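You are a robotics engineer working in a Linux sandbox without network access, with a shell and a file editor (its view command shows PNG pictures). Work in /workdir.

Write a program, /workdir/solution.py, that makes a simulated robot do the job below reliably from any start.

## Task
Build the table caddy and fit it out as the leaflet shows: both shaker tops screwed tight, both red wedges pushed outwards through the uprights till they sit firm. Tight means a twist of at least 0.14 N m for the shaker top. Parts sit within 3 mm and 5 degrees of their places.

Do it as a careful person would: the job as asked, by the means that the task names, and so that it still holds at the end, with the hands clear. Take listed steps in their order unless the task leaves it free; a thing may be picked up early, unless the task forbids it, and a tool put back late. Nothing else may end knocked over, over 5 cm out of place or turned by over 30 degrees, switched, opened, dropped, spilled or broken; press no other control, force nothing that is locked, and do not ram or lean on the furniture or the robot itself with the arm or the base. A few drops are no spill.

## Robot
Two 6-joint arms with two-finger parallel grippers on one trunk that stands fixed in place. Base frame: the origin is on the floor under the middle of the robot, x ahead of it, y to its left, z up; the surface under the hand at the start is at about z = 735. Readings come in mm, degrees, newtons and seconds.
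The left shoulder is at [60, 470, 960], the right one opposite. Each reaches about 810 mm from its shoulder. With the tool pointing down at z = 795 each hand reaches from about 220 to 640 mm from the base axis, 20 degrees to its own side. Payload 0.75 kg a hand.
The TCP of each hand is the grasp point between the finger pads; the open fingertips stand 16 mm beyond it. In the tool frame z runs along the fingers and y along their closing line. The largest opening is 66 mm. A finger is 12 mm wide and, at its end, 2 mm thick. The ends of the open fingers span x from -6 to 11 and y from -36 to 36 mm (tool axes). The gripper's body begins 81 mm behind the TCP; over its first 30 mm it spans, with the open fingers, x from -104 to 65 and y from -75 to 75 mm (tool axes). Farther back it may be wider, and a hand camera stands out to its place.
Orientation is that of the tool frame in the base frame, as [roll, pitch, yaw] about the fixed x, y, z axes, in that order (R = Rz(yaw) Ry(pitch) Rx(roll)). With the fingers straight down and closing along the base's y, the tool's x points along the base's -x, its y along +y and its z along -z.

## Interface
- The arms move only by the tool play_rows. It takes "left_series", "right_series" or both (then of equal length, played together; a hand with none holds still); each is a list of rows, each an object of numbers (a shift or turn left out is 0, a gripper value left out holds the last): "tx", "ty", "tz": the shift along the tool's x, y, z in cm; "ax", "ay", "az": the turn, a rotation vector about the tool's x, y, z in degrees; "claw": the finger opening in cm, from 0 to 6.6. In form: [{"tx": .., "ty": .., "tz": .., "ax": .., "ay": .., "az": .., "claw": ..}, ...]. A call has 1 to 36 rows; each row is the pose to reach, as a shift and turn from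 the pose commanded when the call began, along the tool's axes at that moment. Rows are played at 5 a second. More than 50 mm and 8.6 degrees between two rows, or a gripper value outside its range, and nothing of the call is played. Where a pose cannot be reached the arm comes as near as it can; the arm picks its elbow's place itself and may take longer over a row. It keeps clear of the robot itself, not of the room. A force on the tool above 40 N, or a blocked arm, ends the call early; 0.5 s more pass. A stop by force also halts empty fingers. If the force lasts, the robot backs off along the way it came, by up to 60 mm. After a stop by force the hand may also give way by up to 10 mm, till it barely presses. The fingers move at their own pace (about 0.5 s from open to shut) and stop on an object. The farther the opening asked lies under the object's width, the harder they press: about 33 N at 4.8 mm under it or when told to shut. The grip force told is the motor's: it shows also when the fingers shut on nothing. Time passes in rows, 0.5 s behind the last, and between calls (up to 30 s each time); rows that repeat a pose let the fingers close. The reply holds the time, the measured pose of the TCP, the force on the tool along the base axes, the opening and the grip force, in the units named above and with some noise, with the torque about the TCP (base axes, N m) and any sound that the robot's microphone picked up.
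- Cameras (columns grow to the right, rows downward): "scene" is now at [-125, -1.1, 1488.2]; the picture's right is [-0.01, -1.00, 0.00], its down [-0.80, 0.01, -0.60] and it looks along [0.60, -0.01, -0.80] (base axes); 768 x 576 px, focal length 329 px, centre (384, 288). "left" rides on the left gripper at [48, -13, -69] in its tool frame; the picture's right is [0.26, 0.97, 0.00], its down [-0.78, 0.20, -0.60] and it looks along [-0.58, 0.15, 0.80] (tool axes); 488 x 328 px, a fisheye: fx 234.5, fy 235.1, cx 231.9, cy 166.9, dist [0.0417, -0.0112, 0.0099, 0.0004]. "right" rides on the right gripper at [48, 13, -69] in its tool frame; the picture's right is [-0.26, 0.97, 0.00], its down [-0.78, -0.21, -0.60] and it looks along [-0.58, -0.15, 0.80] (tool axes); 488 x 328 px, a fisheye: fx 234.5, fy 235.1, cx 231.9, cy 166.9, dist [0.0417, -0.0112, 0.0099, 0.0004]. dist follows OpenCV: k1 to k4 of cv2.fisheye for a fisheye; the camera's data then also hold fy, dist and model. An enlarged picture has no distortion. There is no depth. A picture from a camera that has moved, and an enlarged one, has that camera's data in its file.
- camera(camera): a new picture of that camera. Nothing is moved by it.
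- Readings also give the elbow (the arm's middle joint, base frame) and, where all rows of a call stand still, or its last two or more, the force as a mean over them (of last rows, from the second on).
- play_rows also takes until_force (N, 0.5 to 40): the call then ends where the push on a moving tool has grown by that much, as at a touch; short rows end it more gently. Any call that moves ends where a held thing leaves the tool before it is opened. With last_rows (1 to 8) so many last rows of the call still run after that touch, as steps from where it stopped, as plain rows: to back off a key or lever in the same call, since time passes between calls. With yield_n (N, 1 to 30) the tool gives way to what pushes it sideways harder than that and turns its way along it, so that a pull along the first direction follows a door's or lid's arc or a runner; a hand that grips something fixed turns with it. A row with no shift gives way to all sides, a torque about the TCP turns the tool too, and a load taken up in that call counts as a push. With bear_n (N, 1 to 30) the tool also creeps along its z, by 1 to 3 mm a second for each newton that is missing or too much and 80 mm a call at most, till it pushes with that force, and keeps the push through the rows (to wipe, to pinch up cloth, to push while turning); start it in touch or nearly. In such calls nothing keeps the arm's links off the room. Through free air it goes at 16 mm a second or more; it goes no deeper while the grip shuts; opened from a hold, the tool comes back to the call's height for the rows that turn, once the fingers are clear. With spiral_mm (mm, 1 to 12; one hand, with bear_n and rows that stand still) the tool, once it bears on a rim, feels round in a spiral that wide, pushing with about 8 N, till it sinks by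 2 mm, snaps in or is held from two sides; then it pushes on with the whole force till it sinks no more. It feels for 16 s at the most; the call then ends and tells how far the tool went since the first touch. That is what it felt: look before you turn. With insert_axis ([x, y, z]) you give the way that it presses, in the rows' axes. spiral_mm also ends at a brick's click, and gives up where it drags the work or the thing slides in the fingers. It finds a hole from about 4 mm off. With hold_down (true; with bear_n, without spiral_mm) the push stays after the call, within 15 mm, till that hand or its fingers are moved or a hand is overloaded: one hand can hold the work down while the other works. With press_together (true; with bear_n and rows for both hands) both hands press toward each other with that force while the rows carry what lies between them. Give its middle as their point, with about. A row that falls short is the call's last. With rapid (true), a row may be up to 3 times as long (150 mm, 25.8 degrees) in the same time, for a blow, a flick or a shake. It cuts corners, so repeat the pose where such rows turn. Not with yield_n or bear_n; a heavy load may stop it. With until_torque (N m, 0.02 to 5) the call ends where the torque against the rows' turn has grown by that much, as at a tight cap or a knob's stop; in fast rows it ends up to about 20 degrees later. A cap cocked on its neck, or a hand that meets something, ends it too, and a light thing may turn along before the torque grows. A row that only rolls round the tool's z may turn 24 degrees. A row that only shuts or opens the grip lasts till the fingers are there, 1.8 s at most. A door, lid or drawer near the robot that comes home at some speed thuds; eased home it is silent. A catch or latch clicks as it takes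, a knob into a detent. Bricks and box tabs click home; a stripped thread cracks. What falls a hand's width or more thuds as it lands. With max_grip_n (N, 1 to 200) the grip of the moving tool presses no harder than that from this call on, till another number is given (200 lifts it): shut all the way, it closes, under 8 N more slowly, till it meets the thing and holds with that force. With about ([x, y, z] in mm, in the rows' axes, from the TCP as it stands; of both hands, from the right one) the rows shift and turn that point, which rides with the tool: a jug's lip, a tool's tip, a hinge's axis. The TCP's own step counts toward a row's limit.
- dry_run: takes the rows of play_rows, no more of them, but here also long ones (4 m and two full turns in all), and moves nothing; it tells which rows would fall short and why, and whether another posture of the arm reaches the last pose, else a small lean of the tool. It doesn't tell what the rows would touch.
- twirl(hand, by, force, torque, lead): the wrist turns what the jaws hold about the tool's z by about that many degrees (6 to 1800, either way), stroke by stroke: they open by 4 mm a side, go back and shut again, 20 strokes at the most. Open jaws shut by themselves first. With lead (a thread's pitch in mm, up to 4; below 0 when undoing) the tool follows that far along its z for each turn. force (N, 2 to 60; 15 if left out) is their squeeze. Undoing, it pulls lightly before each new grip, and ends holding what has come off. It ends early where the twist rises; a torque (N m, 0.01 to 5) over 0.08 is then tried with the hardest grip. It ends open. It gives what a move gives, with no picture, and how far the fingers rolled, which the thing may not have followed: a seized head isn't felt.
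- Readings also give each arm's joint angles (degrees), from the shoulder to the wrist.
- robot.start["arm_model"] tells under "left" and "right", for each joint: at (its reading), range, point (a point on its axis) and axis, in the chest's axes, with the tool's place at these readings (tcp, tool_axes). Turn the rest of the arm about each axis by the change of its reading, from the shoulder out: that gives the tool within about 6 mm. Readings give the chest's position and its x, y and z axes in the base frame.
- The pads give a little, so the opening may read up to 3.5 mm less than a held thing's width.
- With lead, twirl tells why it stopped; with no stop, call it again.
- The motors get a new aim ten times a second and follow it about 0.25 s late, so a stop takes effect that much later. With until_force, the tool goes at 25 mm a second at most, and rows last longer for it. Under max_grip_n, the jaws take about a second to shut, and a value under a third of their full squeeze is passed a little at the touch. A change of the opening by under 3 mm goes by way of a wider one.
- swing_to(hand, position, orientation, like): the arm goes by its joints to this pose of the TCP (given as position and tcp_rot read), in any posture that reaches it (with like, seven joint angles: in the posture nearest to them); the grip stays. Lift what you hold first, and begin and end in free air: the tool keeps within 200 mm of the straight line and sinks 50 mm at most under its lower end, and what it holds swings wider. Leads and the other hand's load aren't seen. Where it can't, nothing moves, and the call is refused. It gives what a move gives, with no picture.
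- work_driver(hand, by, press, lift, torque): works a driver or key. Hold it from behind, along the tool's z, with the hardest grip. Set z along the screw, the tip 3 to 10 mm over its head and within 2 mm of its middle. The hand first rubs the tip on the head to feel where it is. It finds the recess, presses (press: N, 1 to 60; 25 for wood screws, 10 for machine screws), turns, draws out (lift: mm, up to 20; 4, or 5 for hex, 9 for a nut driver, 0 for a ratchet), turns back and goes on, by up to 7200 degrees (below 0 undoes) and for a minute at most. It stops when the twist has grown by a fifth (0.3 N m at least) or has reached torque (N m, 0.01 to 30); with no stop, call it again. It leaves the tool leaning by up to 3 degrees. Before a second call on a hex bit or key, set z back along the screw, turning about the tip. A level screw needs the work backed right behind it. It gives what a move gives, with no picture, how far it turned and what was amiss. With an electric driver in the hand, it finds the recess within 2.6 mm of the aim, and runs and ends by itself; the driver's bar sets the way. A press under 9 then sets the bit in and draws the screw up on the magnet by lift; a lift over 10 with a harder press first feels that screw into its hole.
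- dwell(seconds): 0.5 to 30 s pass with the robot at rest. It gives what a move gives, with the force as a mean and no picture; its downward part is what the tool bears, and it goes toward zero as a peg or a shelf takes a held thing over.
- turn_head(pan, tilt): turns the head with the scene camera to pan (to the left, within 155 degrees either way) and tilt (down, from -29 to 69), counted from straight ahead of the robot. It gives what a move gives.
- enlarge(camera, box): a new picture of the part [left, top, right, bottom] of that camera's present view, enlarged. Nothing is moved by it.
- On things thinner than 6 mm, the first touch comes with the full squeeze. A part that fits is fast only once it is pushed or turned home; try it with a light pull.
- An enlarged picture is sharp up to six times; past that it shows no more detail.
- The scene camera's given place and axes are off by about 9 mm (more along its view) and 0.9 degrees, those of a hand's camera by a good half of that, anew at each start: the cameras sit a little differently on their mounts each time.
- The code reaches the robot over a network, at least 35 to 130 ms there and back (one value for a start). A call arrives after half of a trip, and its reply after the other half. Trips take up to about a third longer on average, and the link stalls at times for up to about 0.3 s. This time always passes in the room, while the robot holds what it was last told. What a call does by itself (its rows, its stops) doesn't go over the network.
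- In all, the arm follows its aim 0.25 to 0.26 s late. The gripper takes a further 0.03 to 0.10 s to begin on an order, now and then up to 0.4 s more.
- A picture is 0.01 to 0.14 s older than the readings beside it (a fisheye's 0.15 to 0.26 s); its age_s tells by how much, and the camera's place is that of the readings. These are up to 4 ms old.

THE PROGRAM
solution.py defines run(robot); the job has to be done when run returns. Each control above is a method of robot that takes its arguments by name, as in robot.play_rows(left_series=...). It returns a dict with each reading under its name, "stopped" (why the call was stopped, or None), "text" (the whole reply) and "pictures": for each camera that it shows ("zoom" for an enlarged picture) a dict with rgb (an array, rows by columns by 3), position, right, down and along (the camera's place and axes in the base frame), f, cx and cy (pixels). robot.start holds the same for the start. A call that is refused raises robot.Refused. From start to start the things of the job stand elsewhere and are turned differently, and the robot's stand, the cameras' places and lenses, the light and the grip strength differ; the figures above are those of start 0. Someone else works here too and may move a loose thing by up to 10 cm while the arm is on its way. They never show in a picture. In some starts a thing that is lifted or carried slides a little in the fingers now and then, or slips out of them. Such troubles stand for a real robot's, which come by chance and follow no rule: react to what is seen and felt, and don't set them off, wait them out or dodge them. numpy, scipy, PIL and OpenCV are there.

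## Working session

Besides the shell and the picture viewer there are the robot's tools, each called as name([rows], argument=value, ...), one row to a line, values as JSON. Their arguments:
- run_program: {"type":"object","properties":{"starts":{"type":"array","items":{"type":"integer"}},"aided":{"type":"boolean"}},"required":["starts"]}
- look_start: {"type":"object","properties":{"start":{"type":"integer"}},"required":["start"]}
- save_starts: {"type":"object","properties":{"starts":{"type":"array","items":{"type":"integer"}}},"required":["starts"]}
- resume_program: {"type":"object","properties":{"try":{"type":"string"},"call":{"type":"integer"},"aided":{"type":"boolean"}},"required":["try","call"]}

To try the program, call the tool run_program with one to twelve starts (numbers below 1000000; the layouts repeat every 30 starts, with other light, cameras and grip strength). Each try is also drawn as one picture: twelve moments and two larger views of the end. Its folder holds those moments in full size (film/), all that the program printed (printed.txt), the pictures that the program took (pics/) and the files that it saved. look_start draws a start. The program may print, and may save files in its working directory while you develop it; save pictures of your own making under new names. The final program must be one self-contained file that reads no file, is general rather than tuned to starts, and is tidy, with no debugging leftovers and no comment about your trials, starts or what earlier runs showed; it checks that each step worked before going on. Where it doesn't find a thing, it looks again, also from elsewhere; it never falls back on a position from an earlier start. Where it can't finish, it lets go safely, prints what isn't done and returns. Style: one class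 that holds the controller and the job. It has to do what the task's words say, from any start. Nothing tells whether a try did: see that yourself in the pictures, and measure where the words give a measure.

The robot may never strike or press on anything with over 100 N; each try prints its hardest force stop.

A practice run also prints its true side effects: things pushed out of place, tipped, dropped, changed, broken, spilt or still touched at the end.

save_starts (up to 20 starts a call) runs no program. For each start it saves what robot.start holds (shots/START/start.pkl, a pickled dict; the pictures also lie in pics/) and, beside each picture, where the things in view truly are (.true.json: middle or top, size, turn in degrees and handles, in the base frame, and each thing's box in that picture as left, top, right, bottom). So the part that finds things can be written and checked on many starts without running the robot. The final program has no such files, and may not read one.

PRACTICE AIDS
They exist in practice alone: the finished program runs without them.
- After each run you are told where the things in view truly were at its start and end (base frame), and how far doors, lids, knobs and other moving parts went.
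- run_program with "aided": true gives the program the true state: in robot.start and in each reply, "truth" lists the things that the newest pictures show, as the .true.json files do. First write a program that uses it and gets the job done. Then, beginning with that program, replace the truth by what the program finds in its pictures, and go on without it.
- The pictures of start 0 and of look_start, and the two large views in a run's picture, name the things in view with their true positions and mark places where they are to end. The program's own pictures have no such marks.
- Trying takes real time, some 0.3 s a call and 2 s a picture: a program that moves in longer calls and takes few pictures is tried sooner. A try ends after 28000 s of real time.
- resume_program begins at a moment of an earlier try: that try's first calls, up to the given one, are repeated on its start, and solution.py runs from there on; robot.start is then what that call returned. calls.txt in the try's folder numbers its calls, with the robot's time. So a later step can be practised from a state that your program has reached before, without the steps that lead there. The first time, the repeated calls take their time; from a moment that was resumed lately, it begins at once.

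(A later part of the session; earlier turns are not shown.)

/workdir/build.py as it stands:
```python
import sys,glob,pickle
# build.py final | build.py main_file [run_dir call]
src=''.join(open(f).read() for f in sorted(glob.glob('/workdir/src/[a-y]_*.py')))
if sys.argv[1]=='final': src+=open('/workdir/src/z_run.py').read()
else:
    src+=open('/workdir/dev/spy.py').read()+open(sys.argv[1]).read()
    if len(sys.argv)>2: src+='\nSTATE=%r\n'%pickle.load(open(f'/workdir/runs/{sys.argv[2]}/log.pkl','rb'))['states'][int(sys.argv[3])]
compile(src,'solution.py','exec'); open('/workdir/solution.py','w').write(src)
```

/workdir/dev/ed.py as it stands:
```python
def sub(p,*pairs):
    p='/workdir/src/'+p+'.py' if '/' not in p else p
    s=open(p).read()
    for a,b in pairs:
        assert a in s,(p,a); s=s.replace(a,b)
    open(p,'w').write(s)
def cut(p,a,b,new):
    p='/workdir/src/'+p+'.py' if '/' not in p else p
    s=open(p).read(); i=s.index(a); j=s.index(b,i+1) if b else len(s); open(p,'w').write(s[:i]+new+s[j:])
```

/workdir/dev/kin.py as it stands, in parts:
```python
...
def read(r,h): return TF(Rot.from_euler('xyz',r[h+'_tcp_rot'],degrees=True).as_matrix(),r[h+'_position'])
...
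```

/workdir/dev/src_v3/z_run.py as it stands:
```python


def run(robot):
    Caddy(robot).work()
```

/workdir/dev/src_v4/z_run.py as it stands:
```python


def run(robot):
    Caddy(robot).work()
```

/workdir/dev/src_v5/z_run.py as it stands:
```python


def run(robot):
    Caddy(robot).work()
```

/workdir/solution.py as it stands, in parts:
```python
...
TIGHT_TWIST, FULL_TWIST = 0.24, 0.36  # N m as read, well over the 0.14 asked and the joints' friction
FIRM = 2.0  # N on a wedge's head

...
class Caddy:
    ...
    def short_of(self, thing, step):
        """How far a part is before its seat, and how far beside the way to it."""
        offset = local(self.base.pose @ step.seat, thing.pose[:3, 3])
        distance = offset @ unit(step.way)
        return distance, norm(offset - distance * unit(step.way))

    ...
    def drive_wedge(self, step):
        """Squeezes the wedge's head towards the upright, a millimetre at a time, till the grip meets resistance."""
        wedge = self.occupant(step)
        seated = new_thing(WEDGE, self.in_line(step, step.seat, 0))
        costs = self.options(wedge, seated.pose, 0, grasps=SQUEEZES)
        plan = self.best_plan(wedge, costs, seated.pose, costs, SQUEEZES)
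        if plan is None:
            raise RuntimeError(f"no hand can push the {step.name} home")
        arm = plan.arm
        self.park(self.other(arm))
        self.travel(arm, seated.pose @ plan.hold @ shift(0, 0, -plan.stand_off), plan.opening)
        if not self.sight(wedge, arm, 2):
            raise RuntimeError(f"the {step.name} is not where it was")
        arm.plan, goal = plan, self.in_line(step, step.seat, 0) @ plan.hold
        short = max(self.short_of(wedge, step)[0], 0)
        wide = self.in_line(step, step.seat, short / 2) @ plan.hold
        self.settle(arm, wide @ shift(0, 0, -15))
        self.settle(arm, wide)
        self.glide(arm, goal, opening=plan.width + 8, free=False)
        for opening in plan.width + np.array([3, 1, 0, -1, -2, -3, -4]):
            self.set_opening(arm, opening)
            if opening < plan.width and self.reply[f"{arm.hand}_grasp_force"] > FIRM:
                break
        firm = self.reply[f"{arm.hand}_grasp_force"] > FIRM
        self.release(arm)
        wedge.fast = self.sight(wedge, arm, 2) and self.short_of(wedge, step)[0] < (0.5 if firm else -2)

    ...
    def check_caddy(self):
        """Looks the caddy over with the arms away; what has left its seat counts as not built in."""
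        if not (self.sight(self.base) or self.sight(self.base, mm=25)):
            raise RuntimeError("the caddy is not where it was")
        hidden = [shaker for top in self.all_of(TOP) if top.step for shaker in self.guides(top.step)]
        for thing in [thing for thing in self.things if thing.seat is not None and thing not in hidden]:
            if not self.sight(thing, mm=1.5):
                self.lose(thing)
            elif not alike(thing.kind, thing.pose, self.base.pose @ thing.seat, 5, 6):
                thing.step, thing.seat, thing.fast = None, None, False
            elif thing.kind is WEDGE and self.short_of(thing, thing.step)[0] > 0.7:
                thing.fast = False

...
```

```bash
cd /workdir; grep -n "def short_of" -A14 src/j_job.py
```

```text
128:    def short_of(self, thing, step):
129-        """How far a part is before its seat, and how far beside the way to it."""
130-        offset = local(self.base.pose @ step.seat, thing.pose[:3, 3])
131-        distance = offset @ unit(step.way)
132-        return distance, norm(offset - distance * unit(step.way))
133-
134-    def entered(self, thing, step):
135-        distance, aside = self.short_of(thing, step)
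136-        return (-12 < distance < max(step.entries[0] - 12, step.entries[0] / 2 + 1) and aside < 9
137-                and misfit(thing.kind, thing.pose, self.base.pose @ step.seat)[1] < 20)
138-
139-    def fit_in(self, arm, step, seat):
140-        """Threads the load past each of its entries and on to its seat."""
141-        thing, way = arm.load, -unit((self.base.pose @ seat)[:3, :3] @ step.way)
142-
```

```bash
cd /workdir && python3 - <<'E'
exec(open('dev/ed.py').read())
sub('g_control',("FIRM = 2.0","FIRM = 1.0"))
sub('j_job',("self.short_of(thing, thing.step)[0] > 0.7","self.short_of(thing, thing.step)[0] > 0.3"),("(0.5 if firm else -2)","(0.3 if firm else -2)"))
E
python3 build.py final && wc solution.py && sed -n 1,330p solution.py
```

```text
  2335  14306 122651 solution.py
"""Builds the table caddy of the leaflet and fits it out.

Parts are found and followed by fitting their edges to enlarged pictures. The
same fits calibrate the cameras and the arms while the job goes on. Lengths are
in mm, poses are 4 x 4 matrices in a frame in which the table top is level.
"""
import heapq
import itertools
from collections import Counter
from contextlib import suppress
from functools import partial
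from types import SimpleNamespace as Record

import cv2
import numpy as np
from scipy.spatial import ConvexHull
from scipy.spatial.distance import cdist
from scipy.spatial.transform import Rotation

TABLE = 735.0
X, Y, Z = np.eye(3)
POST, SQUARE_PITCH, SQUARE_ROW, ROUND_PITCH, ROUND_ROW = 108, 46, 57, 66, -56


# ---------------------------------------------------------------- poses

def norm(v):
    return np.linalg.norm(v, axis=-1)


def unit(v):
    v = np.asarray(v, float)
    return v / (norm(v)[..., None] + 1e-12)


def rotation(vector):
    return cv2.Rodrigues(np.asarray(vector, float))[0]


def rotation_vector(matrix):
    return Rotation.from_matrix(matrix[..., :3, :3]).as_rotvec()


def pose(matrix=np.eye(3), place=(0, 0, 0)):
    result = np.eye(4)
    result[:3, :3] = matrix[:3, :3]
    result[:3, 3] = place
    return result


def shift(*vector):
    return pose(place=np.ravel(vector))


def turn(axis, degrees):
    return pose(rotation(np.asarray(axis) * np.radians(degrees)))


def inverse(p):
    return pose(p[:3, :3].T, -p[:3, :3].T @ p[:3, 3])


def apply(p, points):
    return np.asarray(points) @ p[:3, :3].T + p[:3, 3]


def local(p, points):
    return (np.asarray(points) - p[:3, 3]) @ p[:3, :3]


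def skew(v):
    return np.array([[0, -v[2], v[1]], [v[2], 0, -v[0]], [-v[1], v[0], 0]])


def twisted(p, twist, pivot=None):
    """The pose shifted by twist[:3] and turned by twist[3:] about the pivot."""
    pivot = p[:3, 3] if pivot is None else pivot
    spin = rotation(twist[3:])
    return pose(spin @ p[:3, :3], pivot + spin @ (p[:3, 3] - pivot) + twist[:3])


def twist_between(start, end):
    return np.r_[end[:3, 3] - start[:3, 3], rotation_vector(end[:3, :3] @ start[:3, :3].T)]


def gap(start, end):
    """Distance and angle in degrees between two poses."""
    twist = twist_between(start, end)
    return norm(twist[:3]), np.degrees(norm(twist[3:]))


def heading(p):
    return np.degrees(np.arctan2(p[1, 0], p[0, 0]))


def laid_flat(p, z):
    return shift(*p[:2, 3], z) @ turn(Z, heading(p))


def lean(p):
    return np.degrees(np.arccos(np.clip(p[2, 2], -1, 1)))


# ---------------------------------------------------------------- shapes

def new_shape():
    """Cameras see its edges and barrels; convex pieces, added or cut out, hide; solids collide."""
    return Record(edges=np.zeros((0, 7)), barrels=[], pieces=[], hulls=[], solids=np.zeros((0, 7)))


def rectangle(length, width, z, x=0.0, y=0.0):
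    return np.array([[x + a * length / 2, y + b * width / 2, z] for a, b in ((1, 1), (-1, 1), (-1, -1), (1, -1))])


def circle(radius, z, x=0.0, y=0.0, sides=40):
    angles = np.arange(sides) * 2 * np.pi / sides
    return np.c_[x + radius * np.cos(angles), y + radius * np.sin(angles), np.full(sides, z)]


def rounded(length, width, radius, z):
    middles = rectangle(length - 2 * radius, width - 2 * radius, z)
    return np.array([middle + radius * np.array([np.cos(a), np.sin(a), 0]) for k, middle in enumerate(middles)
                     for a in (k + np.linspace(0, 1, 5)) * np.pi / 2])


def add_line(shape, points, step, weight=1.0, closed=True):
    points = np.asarray(points, float)
    for start, end in zip(points, np.roll(points, -1, 0) if closed else points[1:]):
        length = norm(end - start)
        count = max(1, int(length / step + 0.5))
        if length > 0.8:
            places = start + np.outer((np.arange(count) + 0.5) / count, end - start)
            shape.edges = np.vstack([shape.edges, np.c_[places, np.tile([*unit(end - start), weight], (count, 1))]])


def add_piece(shape, sign, *rings):
    hull = ConvexHull(np.vstack(rings))
    shape.pieces.append((sign, np.unique(hull.equations.round(6), axis=0)))
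    if sign > 0:
        shape.hulls.append(hull.points[hull.vertices])
        shape.corners = np.vstack(shape.hulls)
        shape.centre = (shape.corners.min(0) + shape.corners.max(0)) / 2
        shape.half = shape.corners.max(0) - shape.centre
        shape.radius = norm(shape.corners - shape.centre).max()


def add_hole(shape, ring, thickness, bevel, step=2.5):
    """A hole through a board, bevelled at both ends; ring(wider, z) gives its outline."""
    rings = [ring(bevel, 0), ring(0, bevel), ring(0, thickness - bevel), ring(bevel, thickness)]
    for points, weight in zip(rings, (0.6, 0.7, 1.0, 0.6)):
        add_line(shape, points, step, weight)
    for lower, upper in zip(rings, rings[1:]):
        add_piece(shape, -1, lower, upper)


def add_slot(shape, length, width, x, y, thickness, bevel):
    add_hole(shape, lambda more, z: rectangle(length + 2 * more, width + 2 * more, z, x, y), thickness, bevel)


def add_bore(shape, radius, x, y, thickness, bevel):
    add_hole(shape, lambda more, z: circle(radius + more, z, x, y), thickness, bevel, 9)


def add_solid(shape, x, y, z, rounding=0.0):
    """A box between the given limits, with its upright edges rounded."""
    limits = np.array([x, y, z], float)
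    shape.solids = np.vstack([shape.solids, [*limits.mean(1), *np.ptp(limits, axis=1) / 2, rounding]])


def add_prism(shape, first, second, step):
    add_line(shape, first, step)
    add_line(shape, second, step)
    for ends in zip(first, second):
        add_line(shape, ends, step, closed=False)


def block_shape(*blocks):
    shape = new_shape()
    for limits in blocks:
        add_piece(shape, 1, list(itertools.product(*limits)))
        add_solid(shape, *limits)
    return shape


def board_shape(length, width, thickness, slot, bevel):
    shape = new_shape()
    bottom, top = (rounded(length - 0.15, width - 0.15, 8, z) for z in (0.3, thickness - 0.3))
    add_line(shape, bottom, 5)
    add_line(shape, top, 5)
    add_piece(shape, 1, bottom, top, *[rounded(length - 8, width - 8, 8, z) for z in (0, thickness)])
    for x in (-POST, POST):
        add_slot(shape, *slot, x, 0, thickness, bevel)
    return shape


def turned_shape(rings, barrel, *profiles):
    """A round part: its visible rings and the profiles of its pieces, as (radius, height)."""
    shape = new_shape()
    shape.barrels.append(barrel)
    for radius, z in rings:
        add_line(shape, circle(radius, z, sides=48), 9)
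    for profile in profiles:
        add_piece(shape, 1, *[circle(radius, z, sides=24) for radius, z in profile])
        radius = max(radius for radius, _ in profile)
        add_solid(shape, (-radius, radius), (-radius, radius), (profile[0][1], profile[-1][1]), radius)
    return shape


def slotted_shape(length, width, thickness, slot, bevel):
    shape = board_shape(length, width, thickness, slot, bevel)
    add_solid(shape, (slot[0] / 2 - POST, POST - slot[0] / 2), (-width / 2, width / 2), (0, thickness))
    for side in (-1, 1):
        add_solid(shape, (-length / 2, length / 2), (slot[1] / 2 * side, width / 2 * side), (0, thickness))
        add_solid(shape, ((POST + slot[0] / 2) * side, length / 2 * side), (-16, 16), (0, thickness))
    return shape


def plate_shape():
    shape = board_shape(256, 200, 8, (13.2, 35.2), 1.14)
    add_bore(shape, 16.9, 0, ROUND_ROW, 8, 1.14)
    for span in ((-100, -71.8), (-41, 24.6), (89.4, 100)):
        add_solid(shape, (-128, 128), span, (0, 8))
    add_solid(shape, (-13.6, 13.6), (24, 90), (0, 8))
    for side in (-1, 1):
        add_slot(shape, 64.8, 64.8, SQUARE_PITCH * side, SQUARE_ROW, 8, 1.14)
        add_bore(shape, 21.9, ROUND_PITCH * side, ROUND_ROW, 8, 1.14)
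        add_solid(shape, (78.4 * side, 128 * side), (24, 90), (0, 8))
        add_solid(shape, (14.5 * side, 128 * side), (-72, -40), (0, 8))
    return shape


def upright_shape():
    def face(half, x):
        return np.array([(x, y, z) for y, z in half] + [(x, -y, z) for y, z in half[::-1]])

    shape = new_shape()
    steps = [[(13.4, 0), (14.9, 1.5), (14.9, 15)], [(21.9, 15), (21.9, 44.8)],
             [(16.9, 44.8), (16.9, 183.6), (15.5, 185)], [(11.9, 185), (11.9, 224.9), (8.9, 227.9)]]
    side, slot = sum(steps, []), [(5.55, 198.2), (5.55, 212.3)]
    for half in (side, slot):
        add_prism(shape, face(half, -5.72), face(half, 5.72), 3)
    for half in steps + [slot]:
        add_piece(shape, -1 if half is slot else 1, face(half, -5.72), face(half, 5.72))
    for half in steps:
        add_solid(shape, (-5.8, 5.8), (-half[1][0], half[1][0]), (half[0][1], half[-1][1]))
    return shape


def holder_shape():
    def half(z):
        return 28.6 + 6.08 * z / 118

    def square(z, inset=0.0):
        return rectangle(2 * (half(z) - inset), 2 * (half(z) - inset), z)

    def add(points, step, weight=1.0, inset=0.0):
        for angle in range(0, 360, 90):
            add_line(shape, apply(turn(Z, angle), [(half(z) - inset, y, z) for y, z in points]), step, weight, False)

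    shape = new_shape()
    add([(half(0), 0), (half(118), 118)], 4)
    add([(-half(0), 0), (-15.9, 0), (-12.4, 8.9), (12.4, 8.9), (15.9, 0), (half(0), 0)], 3)
    for z in (24, 26.5, 40, 42.5, 76, 78.5, 92, 94.5):
        add([(-half(z), z), (half(z), z)], 9, 0.6)
    for inset in (0, 5.1):
        add([(inset - half(118), 118.2), (-17, 112), (17, 112), (half(118) - inset, 118.2)], 3, inset=inset)
    add_piece(shape, 1, square(0), square(112))
    add_piece(shape, -1, square(14, 5.1), square(112, 5.1))
    add_solid(shape, (-30.6, 30.6), (-30.6, 30.6), (0, 65))
    for side in (-1, 1):
        add_solid(shape, (28.6 * side, 33.9 * side), (-34, 34), (65, 113))
        add_solid(shape, (-34, 34), (28.6 * side, 33.9 * side), (65, 113))
    return shape


def wedge_shape():
    shape = new_shape()
    sections = [np.array([(x, half, 0), (x, half, z), (x, -half, z), (x, -half, 0)])
                for x, half, z in ((-27.85, 4.9, 16.5), (24, 4.9, 9), (27.85, 3, 8.5))]
    add_line(shape, sections[0], 1.5)
    add_line(shape, sections[-1], 1.5)
    for line in zip(*sections):
        add_line(shape, line, 2, closed=False)
    add_piece(shape, 1, *sections)
    add_solid(shape, (-28, 0), (-5, 5), (0, 16))
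    add_solid(shape, (0, 28), (-5, 5), (0, 12))
    return shape


def slab_shape(length, width, bottom, top, step):
    """A block of which only the outline of the top is looked for."""
    shape = block_shape([(-length / 2, length / 2), (-width / 2, width / 2), (bottom, top)])
    add_line(shape, rectangle(length, width, top), step)
    return shape


def rack_shape():
    shape = block_shape([(-70, 70), (-35, 35), (0, 18)])
    add_prism(shape, rectangle(139.8, 69.8, 0), rectangle(139.8, 69.8, 17.8), 4)
    return shape


def finger_shape(side):
    """A finger of the shut gripper, in the tool's frame."""
    def at(corners, thickness=None):
        return [(x, side * (7.48 * (16 - z) / 71 + x / 80 - 0.15 + (thickness(z) if thickness else 0)), z)
                for x, z in corners]

    def tapering(z):
        return min(1.14 + 0.37 * (15.44 - z), 24)

    shape = new_shape()
    front, tip, heel, back = (18.13, -35), (8.63, 15.44), (-1.3, 15.2), (-24.9, -50)
    window = [(-15.06, -50), (2.26, -1.81), (9.52, -40)]
    add_line(shape, at([front, tip, heel, back]), 1.5, closed=False)
    add_line(shape, at(window), 1.5, 0.7, closed=False)
    add_line(shape, at([front, tip], tapering), 1.5, closed=False)
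    for corners in ([tip, front, window[2], window[1]], [heel, back, window[0], window[1]], [tip, heel, window[1]],
                    [(10, -40), front, (33, -48), (33, -58), (27, -80), (10, -80)],
                    [back, (20, -54), (20, -80), (-25, -80)]):
        add_piece(shape, 1, at(corners), at(corners, tapering))
    return shape


# ---------------------------------------------------------------- pictures

BINS = 8


def camera_pose(picture):
```

```bash
cd /workdir && sed -n 330,830p solution.py
```

```text
def camera_pose(picture):
    u, _, v = np.linalg.svd(np.c_[picture["right"], picture["down"], picture["along"]])
    return pose(u @ v, picture["position"])


def make_view(picture):
    """A picture prepared for the search for edges."""
    lab = cv2.cvtColor(picture["rgb"].astype(np.float32) / 255, cv2.COLOR_RGB2Lab)
    lab = cv2.GaussianBlur(lab, (0, 0), 0.8) * np.float32([1, 1.3, 1.3])
    smooth = cv2.GaussianBlur(picture["rgb"].astype(np.float32), (0, 0), 0.8)
    logs = np.log(smooth + 6)
    return Record(rgb=picture["rgb"], lab=lab, tint=logs[..., :2] - logs[..., 1:], distances=None,
                  glare=np.clip((smooth[..., :2] - 215) / 40, 0, 1) ** 2, size=np.array(lab.shape[1::-1]),
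                  focal=np.array([picture["f"], picture.get("fy", picture["f"])]),
                  centre=np.array([picture["cx"], picture["cy"]]) - 0.5,
                  bend=picture.get("dist") if picture.get("model") == "fisheye" else None)


def project(view, points):
    """Pixels of points given in the camera's axes."""
    if view.bend is None:
        return view.centre + view.focal * points[..., :2] / np.maximum(points[..., 2:], 1.0)
    radius = norm(points[..., :2])[..., None] + 1e-9
    angle = np.arctan2(radius, points[..., 2:])
    angle = angle * (1 + sum(k * angle ** (2 * i + 2) for i, k in enumerate(view.bend)))
    return view.centre + view.focal * points[..., :2] * angle / radius


def in_picture(view, pixels, border=3):
    return np.all((pixels > border) & (pixels < view.size - 1 - border), axis=-1)


def edge_distances(view):
    """For each edge direction, the distance from every pixel to such an edge."""
    if view.distances is None:
        gx = cv2.Sobel(view.lab, cv2.CV_32F, 1, 0, scale=0.125)
        gy = cv2.Sobel(view.lab, cv2.CV_32F, 0, 1, scale=0.125)
        xx, yy, xy = (gx * gx).sum(2), (gy * gy).sum(2), (gx * gy).sum(2)
        angle, strength = 0.5 * np.arctan2(2 * xy, xx - yy), np.sqrt(xx + yy)
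        low = max(0.9, 3.0 * float(np.median(strength[::4, ::4])))
        edges = cv2.Canny((100 * strength * np.cos(angle)).astype(np.int16),
                          (100 * strength * np.sin(angle)).astype(np.int16),
                          100 * low, 180 * low, L2gradient=True) > 0
        turns = angle[edges] / np.pi * BINS
        view.distances = np.empty((BINS,) + edges.shape, np.float32)
        for k in range(BINS):
            free = np.ones(edges.shape, np.uint8)
            free[edges] = np.abs((turns - k + BINS / 2) % BINS - BINS / 2) > 0.95
            view.distances[k] = np.minimum(cv2.distanceTransform(free, cv2.DIST_L2, 3), 300)
    return view.distances


def edge_nearness(view, pixels, normals, scale):
    """Near 1 where an edge with that normal lies within about scale pixels."""
    bins = np.rint(np.arctan2(normals[..., 1], normals[..., 0]) / np.pi * BINS).astype(int) % BINS
    at = np.clip(np.rint(pixels), 0, view.size - 1).astype(int)
    distance = edge_distances(view)[bins, at[..., 1], at[..., 0]]
    return np.where(in_picture(view, pixels, 0), 1 / (1 + (distance / scale) ** 2), 0.3)


def edges_across(view, pixels, normals, reach):
    """Offsets and strengths (0 to 1) of the edges met along each normal."""
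    steps = np.arange(-reach - 2, reach + 3, dtype=np.float32)
    along = normals[:, ::-1] * [1, -1]
    profile = 0
    for side in (-1.5, 0, 1.5):
        grid = (pixels + side * along)[:, None] + steps[:, None] * normals[:, None]
        profile = profile + cv2.remap(view.lab, grid.astype(np.float32), None, cv2.INTER_LINEAR,
                                      borderMode=cv2.BORDER_REPLICATE) / 3
    slope = norm(profile[:, 2:] - profile[:, :-2]) / 2
    before, here, after = slope[:, :-2], slope[:, 1:-1], slope[:, 2:]
    peak = (here >= before) & (here > after)
    fine = np.where(peak, 0.5 * (after - before) / np.maximum(2 * here - before - after, 1e-6), 0)
    clear = np.maximum(here - 0.6, 0) ** 2
    return steps[2:-2] + fine, peak * clear / (clear + 1.0)


def solid_length(shape, points, eye):
    """How much of the shape lies on the way from each point to the eye."""
    total = np.zeros(len(points))
    rays = eye - points
    nearest = np.clip(((shape.centre - points) * rays).sum(1) / (rays * rays).sum(1), 0, 1)
    near = np.flatnonzero(norm(points + nearest[:, None] * rays - shape.centre) < shape.radius)
    for sign, planes in shape.pieces if len(near) else ():
        slope = rays[near] @ planes[:, :3].T
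        slope[np.abs(slope) < 1e-9] = 1e-9
        crossing = -(points[near] @ planes[:, :3].T + planes[:, 3]) / slope
        first = np.maximum(np.where(slope < 0, crossing, 0).max(1), 0)
        last = np.minimum(np.where(slope > 0, crossing, 1).min(1), 1)
        total[near] += sign * np.maximum(last - first, 0)
    return total * norm(rays)


def in_sight(points, eye, blockers):
    """Which points are hidden from the eye by none of the (shape, pose) pairs."""
    free = np.ones(len(points), bool)
    for shape, place in blockers:
        free[free] = solid_length(shape, local(place, points[free]), local(place, eye)) < 0.4
    return free


def outline(shape, eye):
    """Points, directions and weights of the edges that an eye in the shape's frame sees."""
    rows = [shape.edges]
    for radius, low, high in shape.barrels:
        spread = np.arccos(min(radius / max(norm(eye[:2]), 1e-6), 1))
        heights = np.arange(low + 1, high - 0.5, 2.0)
        for angle in np.arctan2(eye[1], eye[0]) + np.array([spread, -spread]):
            side = np.tile([radius * np.cos(angle), radius * np.sin(angle), 0, 0, 0, 1, 1], (len(heights), 1))
            side[:, 2] = heights
            rows.append(side)
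    rows = np.vstack(rows)
    rows = rows[solid_length(shape, rows[:, :3], eye) < 0.4]
    return rows[:, :3], rows[:, 3:6], rows[:, 6]


# ---------------------------------------------------------------- fitting

def spread(mm, degrees):
    """The doubt of a pose: its columns are twists of one standard deviation."""
    deviations = np.r_[np.broadcast_to(mm, 3), np.radians(np.broadcast_to(degrees, 3))]
    return np.diag(deviations)[:, deviations > 0]


def frame(start, doubt=np.zeros((6, 0)), pivot=None, carrier=None):
    """A pose to be fitted. It also follows whatever its carrier is found to do."""
    return Record(start=start, pose=start, doubt=doubt, carrier=carrier,
                  pivot=start[:3, 3] if pivot is None else pivot)


def sighting(view, camera, shape, body, blockers=()):
    """A shape in a picture; camera and body are frames, blockers (shape, frame) pairs."""
    return Record(view=view, camera=camera, shape=shape, body=body, blockers=blockers,
                  count=0, match=0.0)


def motion_at(item, point):
    """How the unknowns move a frame, as twists about the given point."""
    motion = item.motion.copy()
    motion[:3] -= skew(point - item.pivot) @ motion[3:]
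    return motion


def link_frames(sightings):
    """Numbers the unknowns of all frames; returns the frames, carriers first, and the count."""
    frames = []

    def add(item):
        if item is not None and not any(item is known for known in frames):
            add(item.carrier)
            frames.append(item)

    for seen in sightings:
        for item in [seen.camera, seen.body] + [body for _, body in seen.blockers]:
            add(item)
    total, first = sum(item.doubt.shape[1] for item in frames), 0
    for item in frames:
        item.columns = slice(first, first + item.doubt.shape[1])
        first = item.columns.stop
        item.motion = np.zeros((6, total)) if item.carrier is None else motion_at(item.carrier, item.pivot)
        item.motion[:, item.columns] = item.doubt
    return frames, total


def set_frames(frames, unknowns):
    for item in frames:
        item.pose = item.start
        if item.doubt.shape[1]:
            item.pose = twisted(item.start, item.doubt @ unknowns[item.columns], item.pivot)
        if item.carrier is not None:
            item.pose = item.carrier.pose @ inverse(item.carrier.start) @ item.pose


def choose_edges(seen):
    eye = seen.camera.pose[:3, 3]
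    points, directions, weights = outline(seen.shape, local(seen.body.pose, eye))
    world = apply(seen.body.pose, points)
    ahead = local(seen.camera.pose, world)
    slant = norm(np.cross(directions @ seen.body.pose[:3, :3].T, unit(world - eye)))
    keep = (ahead[:, 2] > 8) & in_picture(seen.view, project(seen.view, ahead)) & (slant > 0.2)
    keep[keep] = in_sight(world[keep], eye, [(shape, body.pose) for shape, body in seen.blockers
                                             if body is not seen.body])
    seen.points, seen.directions, seen.weights = points[keep], directions[keep], (weights * slant)[keep]


def linearise(seen):
    """Pixels and normals of a sighting's edges, and how the unknowns move the pixels."""
    camera, body = seen.camera.pose, seen.body.pose
    world = apply(body, seen.points)
    ahead = local(camera, world)
    pixels = project(seen.view, ahead)
    slope = np.stack([(project(seen.view, ahead + 0.01 * row) - pixels) * 100 for row in camera[:3, :3]], 2)
    along = unit(np.einsum("nij,nj->ni", slope, seen.directions @ body[:3, :3].T))
    motion = motion_at(seen.body, body[:3, 3]) - motion_at(seen.camera, body[:3, 3])
    by_twist = np.concatenate([slope, np.cross((world - body[:3, 3])[:, None], slope)], 2)
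    return pixels, along[:, ::-1] * [1, -1], by_twist @ motion


def search(sightings, frames, unknowns, columns):
    """Finds some of the unknowns roughly, by drawing samples ever closer round the best ones."""
    random = np.random.default_rng(0)
    unknowns = unknowns.copy()
    root = 1.3 * np.eye(len(unknowns[columns]))
    stride = max(1, sum(len(seen.points) for seen in sightings) // 260)
    for stage in range(14):
        set_frames(frames, unknowns)
        steps = random.standard_normal(((250 if stage == 0 else 80) * len(root), len(root))) @ root.T
        steps[0] = 0
        score, weight, widest = 0, 1e-9, 0
        for seen in sightings:
            every = max(1, min(stride, len(seen.points) // 40))
            pixels, normals, slope = (a[::every] for a in linearise(seen))
            moves = (steps @ slope[..., columns].reshape(-1, len(root)).T).reshape(len(steps), -1, 2)
            width = np.sqrt((moves[:50] ** 2).mean())
            weights = seen.weights[::every]
            score = score + edge_nearness(seen.view, pixels + moves, normals, max(1.5, 0.25 * width)) @ weights
            weight, widest = weight + weights.sum(), max(widest, width)
        score = score / weight - 0.003 * ((unknowns[columns] + steps) ** 2).sum(1)
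        best = steps[np.argsort(-score)[:5 * len(root)]]
        share = np.exp(-3 * np.arange(len(best)) / len(best))
        offsets = (best - best[0]) * np.sqrt(share / share.sum())[:, None]
        root = np.linalg.cholesky(0.45 * offsets.T @ offsets + 0.08 * root @ root.T)
        unknowns[columns] += best[0]
        if widest < 1.5:
            break
    return unknowns


def search_frames(sightings, frames, unknowns):
    """Searches for one frame after the other, the most doubtful first."""
    slopes = [linearise(seen)[2] for seen in sightings]
    widths = np.array([[np.sqrt((slope[..., item.columns] ** 2).sum(2).mean()) for slope in slopes]
                       for item in frames])
    for k in np.argsort(-widths.max(1)):
        if widths[k].max() > 1.5:
            touched = [seen for seen, width in zip(sightings, widths[k]) if width > 0.01]
            unknowns = search(touched, frames, unknowns, frames[k].columns)
    return unknowns


def refine(sightings, frames, unknowns, blurs):
    """Draws the edges onto those in the pictures; returns the unknowns and their precision."""
    precision = np.eye(len(unknowns))
    for blur in blurs:
        set_frames(frames, unknowns)
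        precision, pull = np.eye(len(unknowns)), -unknowns
        for seen in sightings:
            pixels, normals, slope = linearise(seen)
            offsets, strengths = edges_across(seen.view, pixels, normals, int(3 * blur + 1))
            belief = strengths * np.exp(-0.5 * (offsets / blur) ** 2)
            found = belief.sum(1)
            seen.misses = (belief * offsets).sum(1) / (found + 1e-9)
            seen.found = found / (found + 0.1)
            trust = seen.weights * seen.found
            trust = trust / (0.3 + trust.sum() / 150)
            rows = np.einsum("ni,nij->nj", normals, slope)
            precision = precision + (rows.T * trust) @ rows
            pull = pull + rows.T @ (trust * seen.misses)
            seen.count = float(seen.weights.sum())
            seen.match = float(seen.weights ** 2 @ (found > 0.12) / (seen.weights ** 2).sum())
        unknowns = unknowns + np.linalg.solve(precision, pull)
    set_frames(frames, unknowns)
    return unknowns, precision


def fit(sightings, wide=True):
    """Fits all frames of the sightings. Returns the share of edges found and the covariance."""
    frames, total = link_frames(sightings)
    unknowns = np.zeros(total)

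    def usable():
        set_frames(frames, unknowns)
        for seen in sightings:
            choose_edges(seen)
            seen.count = seen.match = 0.0
        return [seen for seen in sightings if len(seen.points) > 5]

    shown = usable()
    if wide and shown:
        unknowns = search_frames(shown, frames, unknowns)
        shown = usable()
    unknowns, _ = refine(shown, frames, unknowns, (2.5, 2.0, 1.6, 1.3))
    shown = usable()
    unknowns, precision = refine(shown, frames, unknowns, (1.1, 0.9, 0.7, 0.7))
    count = sum(seen.count for seen in shown)
    return Record(count=count, match=sum(seen.match * seen.count for seen in shown) / (count + 1e-9),
                  covariance=np.linalg.inv(precision), surprise=float(norm(unknowns)))


# ---------------------------------------------------------------- arms

SIDE = {"left": 1, "right": -1}
DOWN = pose(np.diag([-1.0, 1, -1]))
ELBOW_OFFSET, UPPER_ARM, FOREARM, HAND_LENGTH = 59.55, 300.0, 300.0, 199.8
JOINT_RANGE = np.radians([[-150, 150], [-95, 68], [27, 170], [-171, 171], [9, 122], [-172, 172]])
JOINT_AXES = (2, 1, 1, 2, 1, 2)
JOINT_STEPS = ((0, 0, 0), (0, 0, 0), (ELBOW_OFFSET, 0, UPPER_ARM), (0, 0, FOREARM), (0, 0, 0), (0, 0, 0))
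FINGERTIP = np.array([3.0, 0, 10])
FULL_OPENING = 66.0


def shoulder(hand):
    return np.array([60.0, 470.0 * SIDE[hand], 960.0])


def links(hand, joints):
    """The poses of the six links and of the tool, for any number of postures."""
    joints = np.asarray(joints)
    poses = [shift(shoulder(hand))]
    for k, (axis, step) in enumerate(zip(JOINT_AXES, JOINT_STEPS)):
        a, b = (axis + 1) % 3, (axis + 2) % 3
        link = np.zeros(joints.shape[:-1] + (4, 4)) + shift(step)
        link[..., a, a] = link[..., b, b] = np.cos(joints[..., k])
        link[..., b, a] = np.sin(joints[..., k])
        link[..., a, b] = -link[..., b, a]
        poses.append(poses[-1] @ link)
    return poses[1:] + [poses[-1] @ shift(0, 0, HAND_LENGTH)]


def forward(hand, joints):
    """The tool's pose, and the twist of the tool for a turn of each joint."""
    *chain, tool = links(hand, joints)
    axes = np.array([link[:3, axis] for link, axis in zip(chain, JOINT_AXES)])
    return tool, np.c_[np.cross(axes, tool[:3, 3] - np.array(chain)[:, :3, 3]), axes].T


def backward(hand, tools):
    """The joints, elbow up, for any number of tool poses; out of reach the elbow is straight."""
    x, y, z = np.moveaxis(tools[..., :3, 3] - HAND_LENGTH * tools[..., :3, 2] - shoulder(hand), -1, 0)
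    upper, kink = np.hypot(ELBOW_OFFSET, UPPER_ARM), np.arctan2(ELBOW_OFFSET, UPPER_ARM)
    bend = np.arccos(np.clip((x * x + y * y + z * z - upper ** 2 - FOREARM ** 2) / (2 * upper * FOREARM), -1, 1))
    lift = np.arctan2(np.hypot(x, y), z) - np.arctan2(FOREARM * np.sin(bend), upper + FOREARM * np.cos(bend))
    joints = np.stack([np.arctan2(y, x), lift - kink, bend + kink, 0 * x, 0 * x, 0 * x], -1)
    rest = np.swapaxes(links(hand, joints)[2][..., :3, :3], -1, -2) @ tools[..., :3, :3]
    joints[..., 3] = np.arctan2(rest[..., 1, 2], rest[..., 0, 2])
    joints[..., 4] = np.arccos(np.clip(rest[..., 2, 2], -1, 1))
    joints[..., 5] = np.arctan2(rest[..., 2, 1], -rest[..., 2, 0])
    return joints


def leeway(joints):
    """Degrees left to the nearest joint limit."""
    return np.degrees(np.minimum(joints - JOINT_RANGE[:, 0], JOINT_RANGE[:, 1] - joints).min(-1))


def droop(hand, joints, force=(0, 0, 0)):
    """How far the joints must be aimed beyond a posture to bear the arm's weight and push with that force."""
    *chain, tool = links(hand, joints)
    points = np.array(chain)[:, :3, 3]
    axes = np.array([link[:3, axis] for link, axis in zip(chain, JOINT_AXES)])
    torques = (np.cross(apply(tool, FINGERTIP) - points, force) * axes).sum(1) / 1000
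    for centre, mass, count in ((0.2 * points[1] + 0.8 * points[2], 0.8, 2), (points[2:4].mean(0), 0.75, 3),
                                (apply(tool, [-12, 0, -110]), 0.8, 6)):
        torques[:count] += (np.cross(centre - points, 0.00981 * mass * Z) * axes).sum(1)[:count]
    return np.radians([0.15, 0.135, 0.15, 0.8, 0.8, 0.8]) * torques


# Unknowns of an arm's calibration, as standard deviations: joint zeros, the foot, the flange.
CALIBRATION_SPREAD = np.r_[np.radians([1.0, 0.6, 0.9, 2.8, 2.2, 2.2]), 14, 14, 5, np.radians([0.3, 0.3, 1.0]),
                           1.2, 1.2, 1.2, np.radians([0.25, 0.25, 0.25])]
MODEL_NOISE = spread(0.5, 0.1) ** 2


def calibrated_frames(hand, unknowns):
    values = unknowns * CALIBRATION_SPREAD
    return values[:6], twisted(np.eye(4), values[6:12], shoulder(hand)), twisted(np.eye(4), values[12:])


def calibrated(hand, unknowns, joints):
    """The tool's true pose at these readings, and how the unknowns move it."""
    zeros, foot, flange = calibrated_frames(hand, unknowns)
    tool, by_joints = forward(hand, joints + zeros)
    tool = foot @ tool @ flange
    by_foot = np.eye(6)
    by_foot[:3, 3:] = -skew(tool[:3, 3] - shoulder(hand))
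    return tool, np.c_[by_joints, by_foot, np.kron(np.eye(2), tool[:3, :3])] * CALIBRATION_SPREAD


def solve_calibration(hand, unknowns, fixes):
    """Best unknowns and their covariance, given (joints, tool pose, precision) triples."""
    covariance = np.eye(len(unknowns))
    for stage in range(4):
        precision, pull = np.eye(len(unknowns)), -unknowns
        for joints, seen, weight in fixes:
            tool, slope = calibrated(hand, unknowns, joints)
            miss = twist_between(tool, seen)
            weight = weight / (1 + min(stage, 1) * miss @ weight @ miss / 12)
            precision, pull = precision + slope.T @ weight @ slope, pull + slope.T @ weight @ miss
        covariance = np.linalg.inv(precision)
        unknowns = unknowns + covariance @ pull
    return unknowns, covariance


# ---------------------------------------------------------------- collisions

def bead_line(start, end, radius, count):
    return np.c_[np.linspace(start, end, count), np.full(count, radius)]


def finger_beads():
    """Spheres (x, y, z, radius) that cover the finger on the tool's +y side."""
    rows = []
    for z in (14, 10, 5, -1, -8, -17, -28, -41, -55, -68):
        radius = np.clip(0.6 + 0.185 * (15.4 - z), 1.8, 12.5)
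        low = np.interp(z, [-50, 15], [-25, -1.6]) + 0.8 * radius
        high = np.interp(z, [-48, -35, 15], [33, 18, 9]) - 0.8 * radius
        y = 0.105 * (16 - max(z, -55)) + radius - 0.5
        rows.append(bead_line((low, y, z), (high, y, z), radius, 3))
    return np.vstack(rows)


FINGERS = {side: finger_shape(side) for side in (-1, 1)}
FINGER_BEADS = finger_beads()
HAND = {hand: block_shape([(-26, 28), (-77, 77), (-102, -68)], [(-26, 24), (-33, 33), (-220, -100)],
                          [(-113, -24), (-23, 23), (-144, -93)], [(26, 67), (-1 * side, -29 * side), (-92, -72)])
        for hand, side in SIDE.items()}
HAND_BEADS = {hand: np.vstack([*[bead_line((x, -57, -86), (x, 57, -86), 18, 7) for x in (-11, 13)],
                               list(itertools.product((-16, 18), (-67, 67), (-93, -78), [11])),
                               bead_line((0, 0, -122), (0, 0, -195), 42, 3),
                               *[bead_line((-95, y, -112), (-74, y, -124), 24, 2) for y in (-9, 9)],
                               [(-50, 0, -127, 24), (54, -14.5 * side, -77, 18), (36, -9 * side, -88, 12)]])
              for hand, side in SIDE.items()}
HAND_CAMERA = np.array([[48.0, 0, -69, 0]])
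FOREARM_SHAPE = block_shape([(-26, 26), (-52, 52), (-110, 22)], [(-42, 42), (-46, 46), (-330, -110)])
FOREARM_BEADS = np.vstack([*[bead_line((0, y, -85), (0, y, -15), 36, 3) for y in (-26, 26)],
                           bead_line((0, 0, -290), (0, 0, -130), 52, 4)])
UPPER_ARM_SHAPE = block_shape([(-28, 75), (-55, 55), (0, 325)])
JAWS = block_shape([(-26, 34), (-60, 60), (-70, 16)])
TRUNK = block_shape([(-300, 178), (-640, 640), (0, 850)])


def surface_points(shape, step=22.0):
    points = []
    for *box, rounding in shape.solids:
        half = np.array(box[3:])
        grid = np.array(list(itertools.product(*[np.linspace(-h, h, int(2 * h / step) + 2) for h in half])))
        grid = grid[np.isclose(np.abs(grid), half).any(1)]
        if rounding:
            grid[:, :2] *= np.minimum(rounding / (norm(grid[:, :2]) + 1e-9), 1)[:, None]
        points.append(grid + box[:3])
    return np.vstack(points)


def carried(poses, beads):
    """The beads as each of the poses places them."""
    centres = beads[:, :3] @ np.swapaxes(poses[:, :3, :3], 1, 2) + poses[:, None, :3, 3]
    return np.concatenate([centres, np.broadcast_to(beads[:, 3:], centres.shape[:2] + beads[0, 3:].shape)], 2)


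def gripper_beads(hand, tools, width):
    """Beads of both fingers and of the gripper's body, for each tool pose and opening."""
    slide = np.reshape(width, (-1, 1, 1)) / 2 * tools[:, None, :, 1]
    fingers = [carried(tools, FINGER_BEADS * [1, side, 1, 1]) + side * slide for side in FINGERS]
    return np.concatenate(fingers, 1), carried(tools, HAND_BEADS[hand])


def solid_distance(solids, points):
    x, y, z = np.abs(points.T[:, None] - solids.T[:3, :, None]) - solids.T[3:6, :, None]
    rounding = solids[:, 6:]

    def corner(a, b):
        return np.sqrt(np.maximum(a, 0) ** 2 + np.maximum(b, 0) ** 2) + np.minimum(np.maximum(a, b), 0)

    return corner(corner(x + rounding, y + rounding) - rounding, z).min(0)


def clearance(beads, obstacles, limit=40.0):
    """The distance of each bead from the (shape, pose) pairs, up to the limit."""
    flat = np.ascontiguousarray(beads.reshape(-1, 4).T)
    free = np.full(flat.shape[1], float(limit))
    reach = flat[3] + limit
    for shape, place in obstacles:
        along = place[:3, :3].T @ flat[:3]
        along -= (place[:3, 3] @ place[:3, :3] + shape.centre)[:, None]
        near = np.flatnonzero((np.abs(along) - shape.half[:, None]).max(0) < reach)
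        if len(near):
            distances = solid_distance(shape.solids, along[:, near].T + shape.centre) - flat[3, near]
            free[near] = np.minimum(free[near], distances)
    return free.reshape(beads.shape[:-1])


def hides(beads, point, eye):
    """For each set of beads, whether it comes between the eye and the place round that point."""
    return (norm(np.cross(beads[..., :3] - point, unit(eye - point))) - beads[..., 3]).min(1) < 10


def trunk_room(hand, joints):
    """How much nearer to its trunk the robot, going by its own readings, would let the arm come."""
    chain = links(hand, joints)
    beads = np.concatenate([carried(chain[-1], HAND_BEADS[hand]), carried(chain[3], FOREARM_BEADS)], 1)
    return clearance(beads, [(TRUNK, np.eye(4))], 60).min(1) + 5


# ---------------------------------------------------------------- parts

def resting(shape, up):
    """The pose in which a shape lies on the plane z = 0, over the origin, with that side up."""
    up = unit(up)
    across = unit(np.cross(up, X if abs(up[0]) < 0.9 else Z))
    lying = pose(np.array([np.cross(across, up), across, up]))
    return shift(*-apply(lying, shape.centre)[:2], -apply(lying, shape.corners)[:, 2].min()) @ lying
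```

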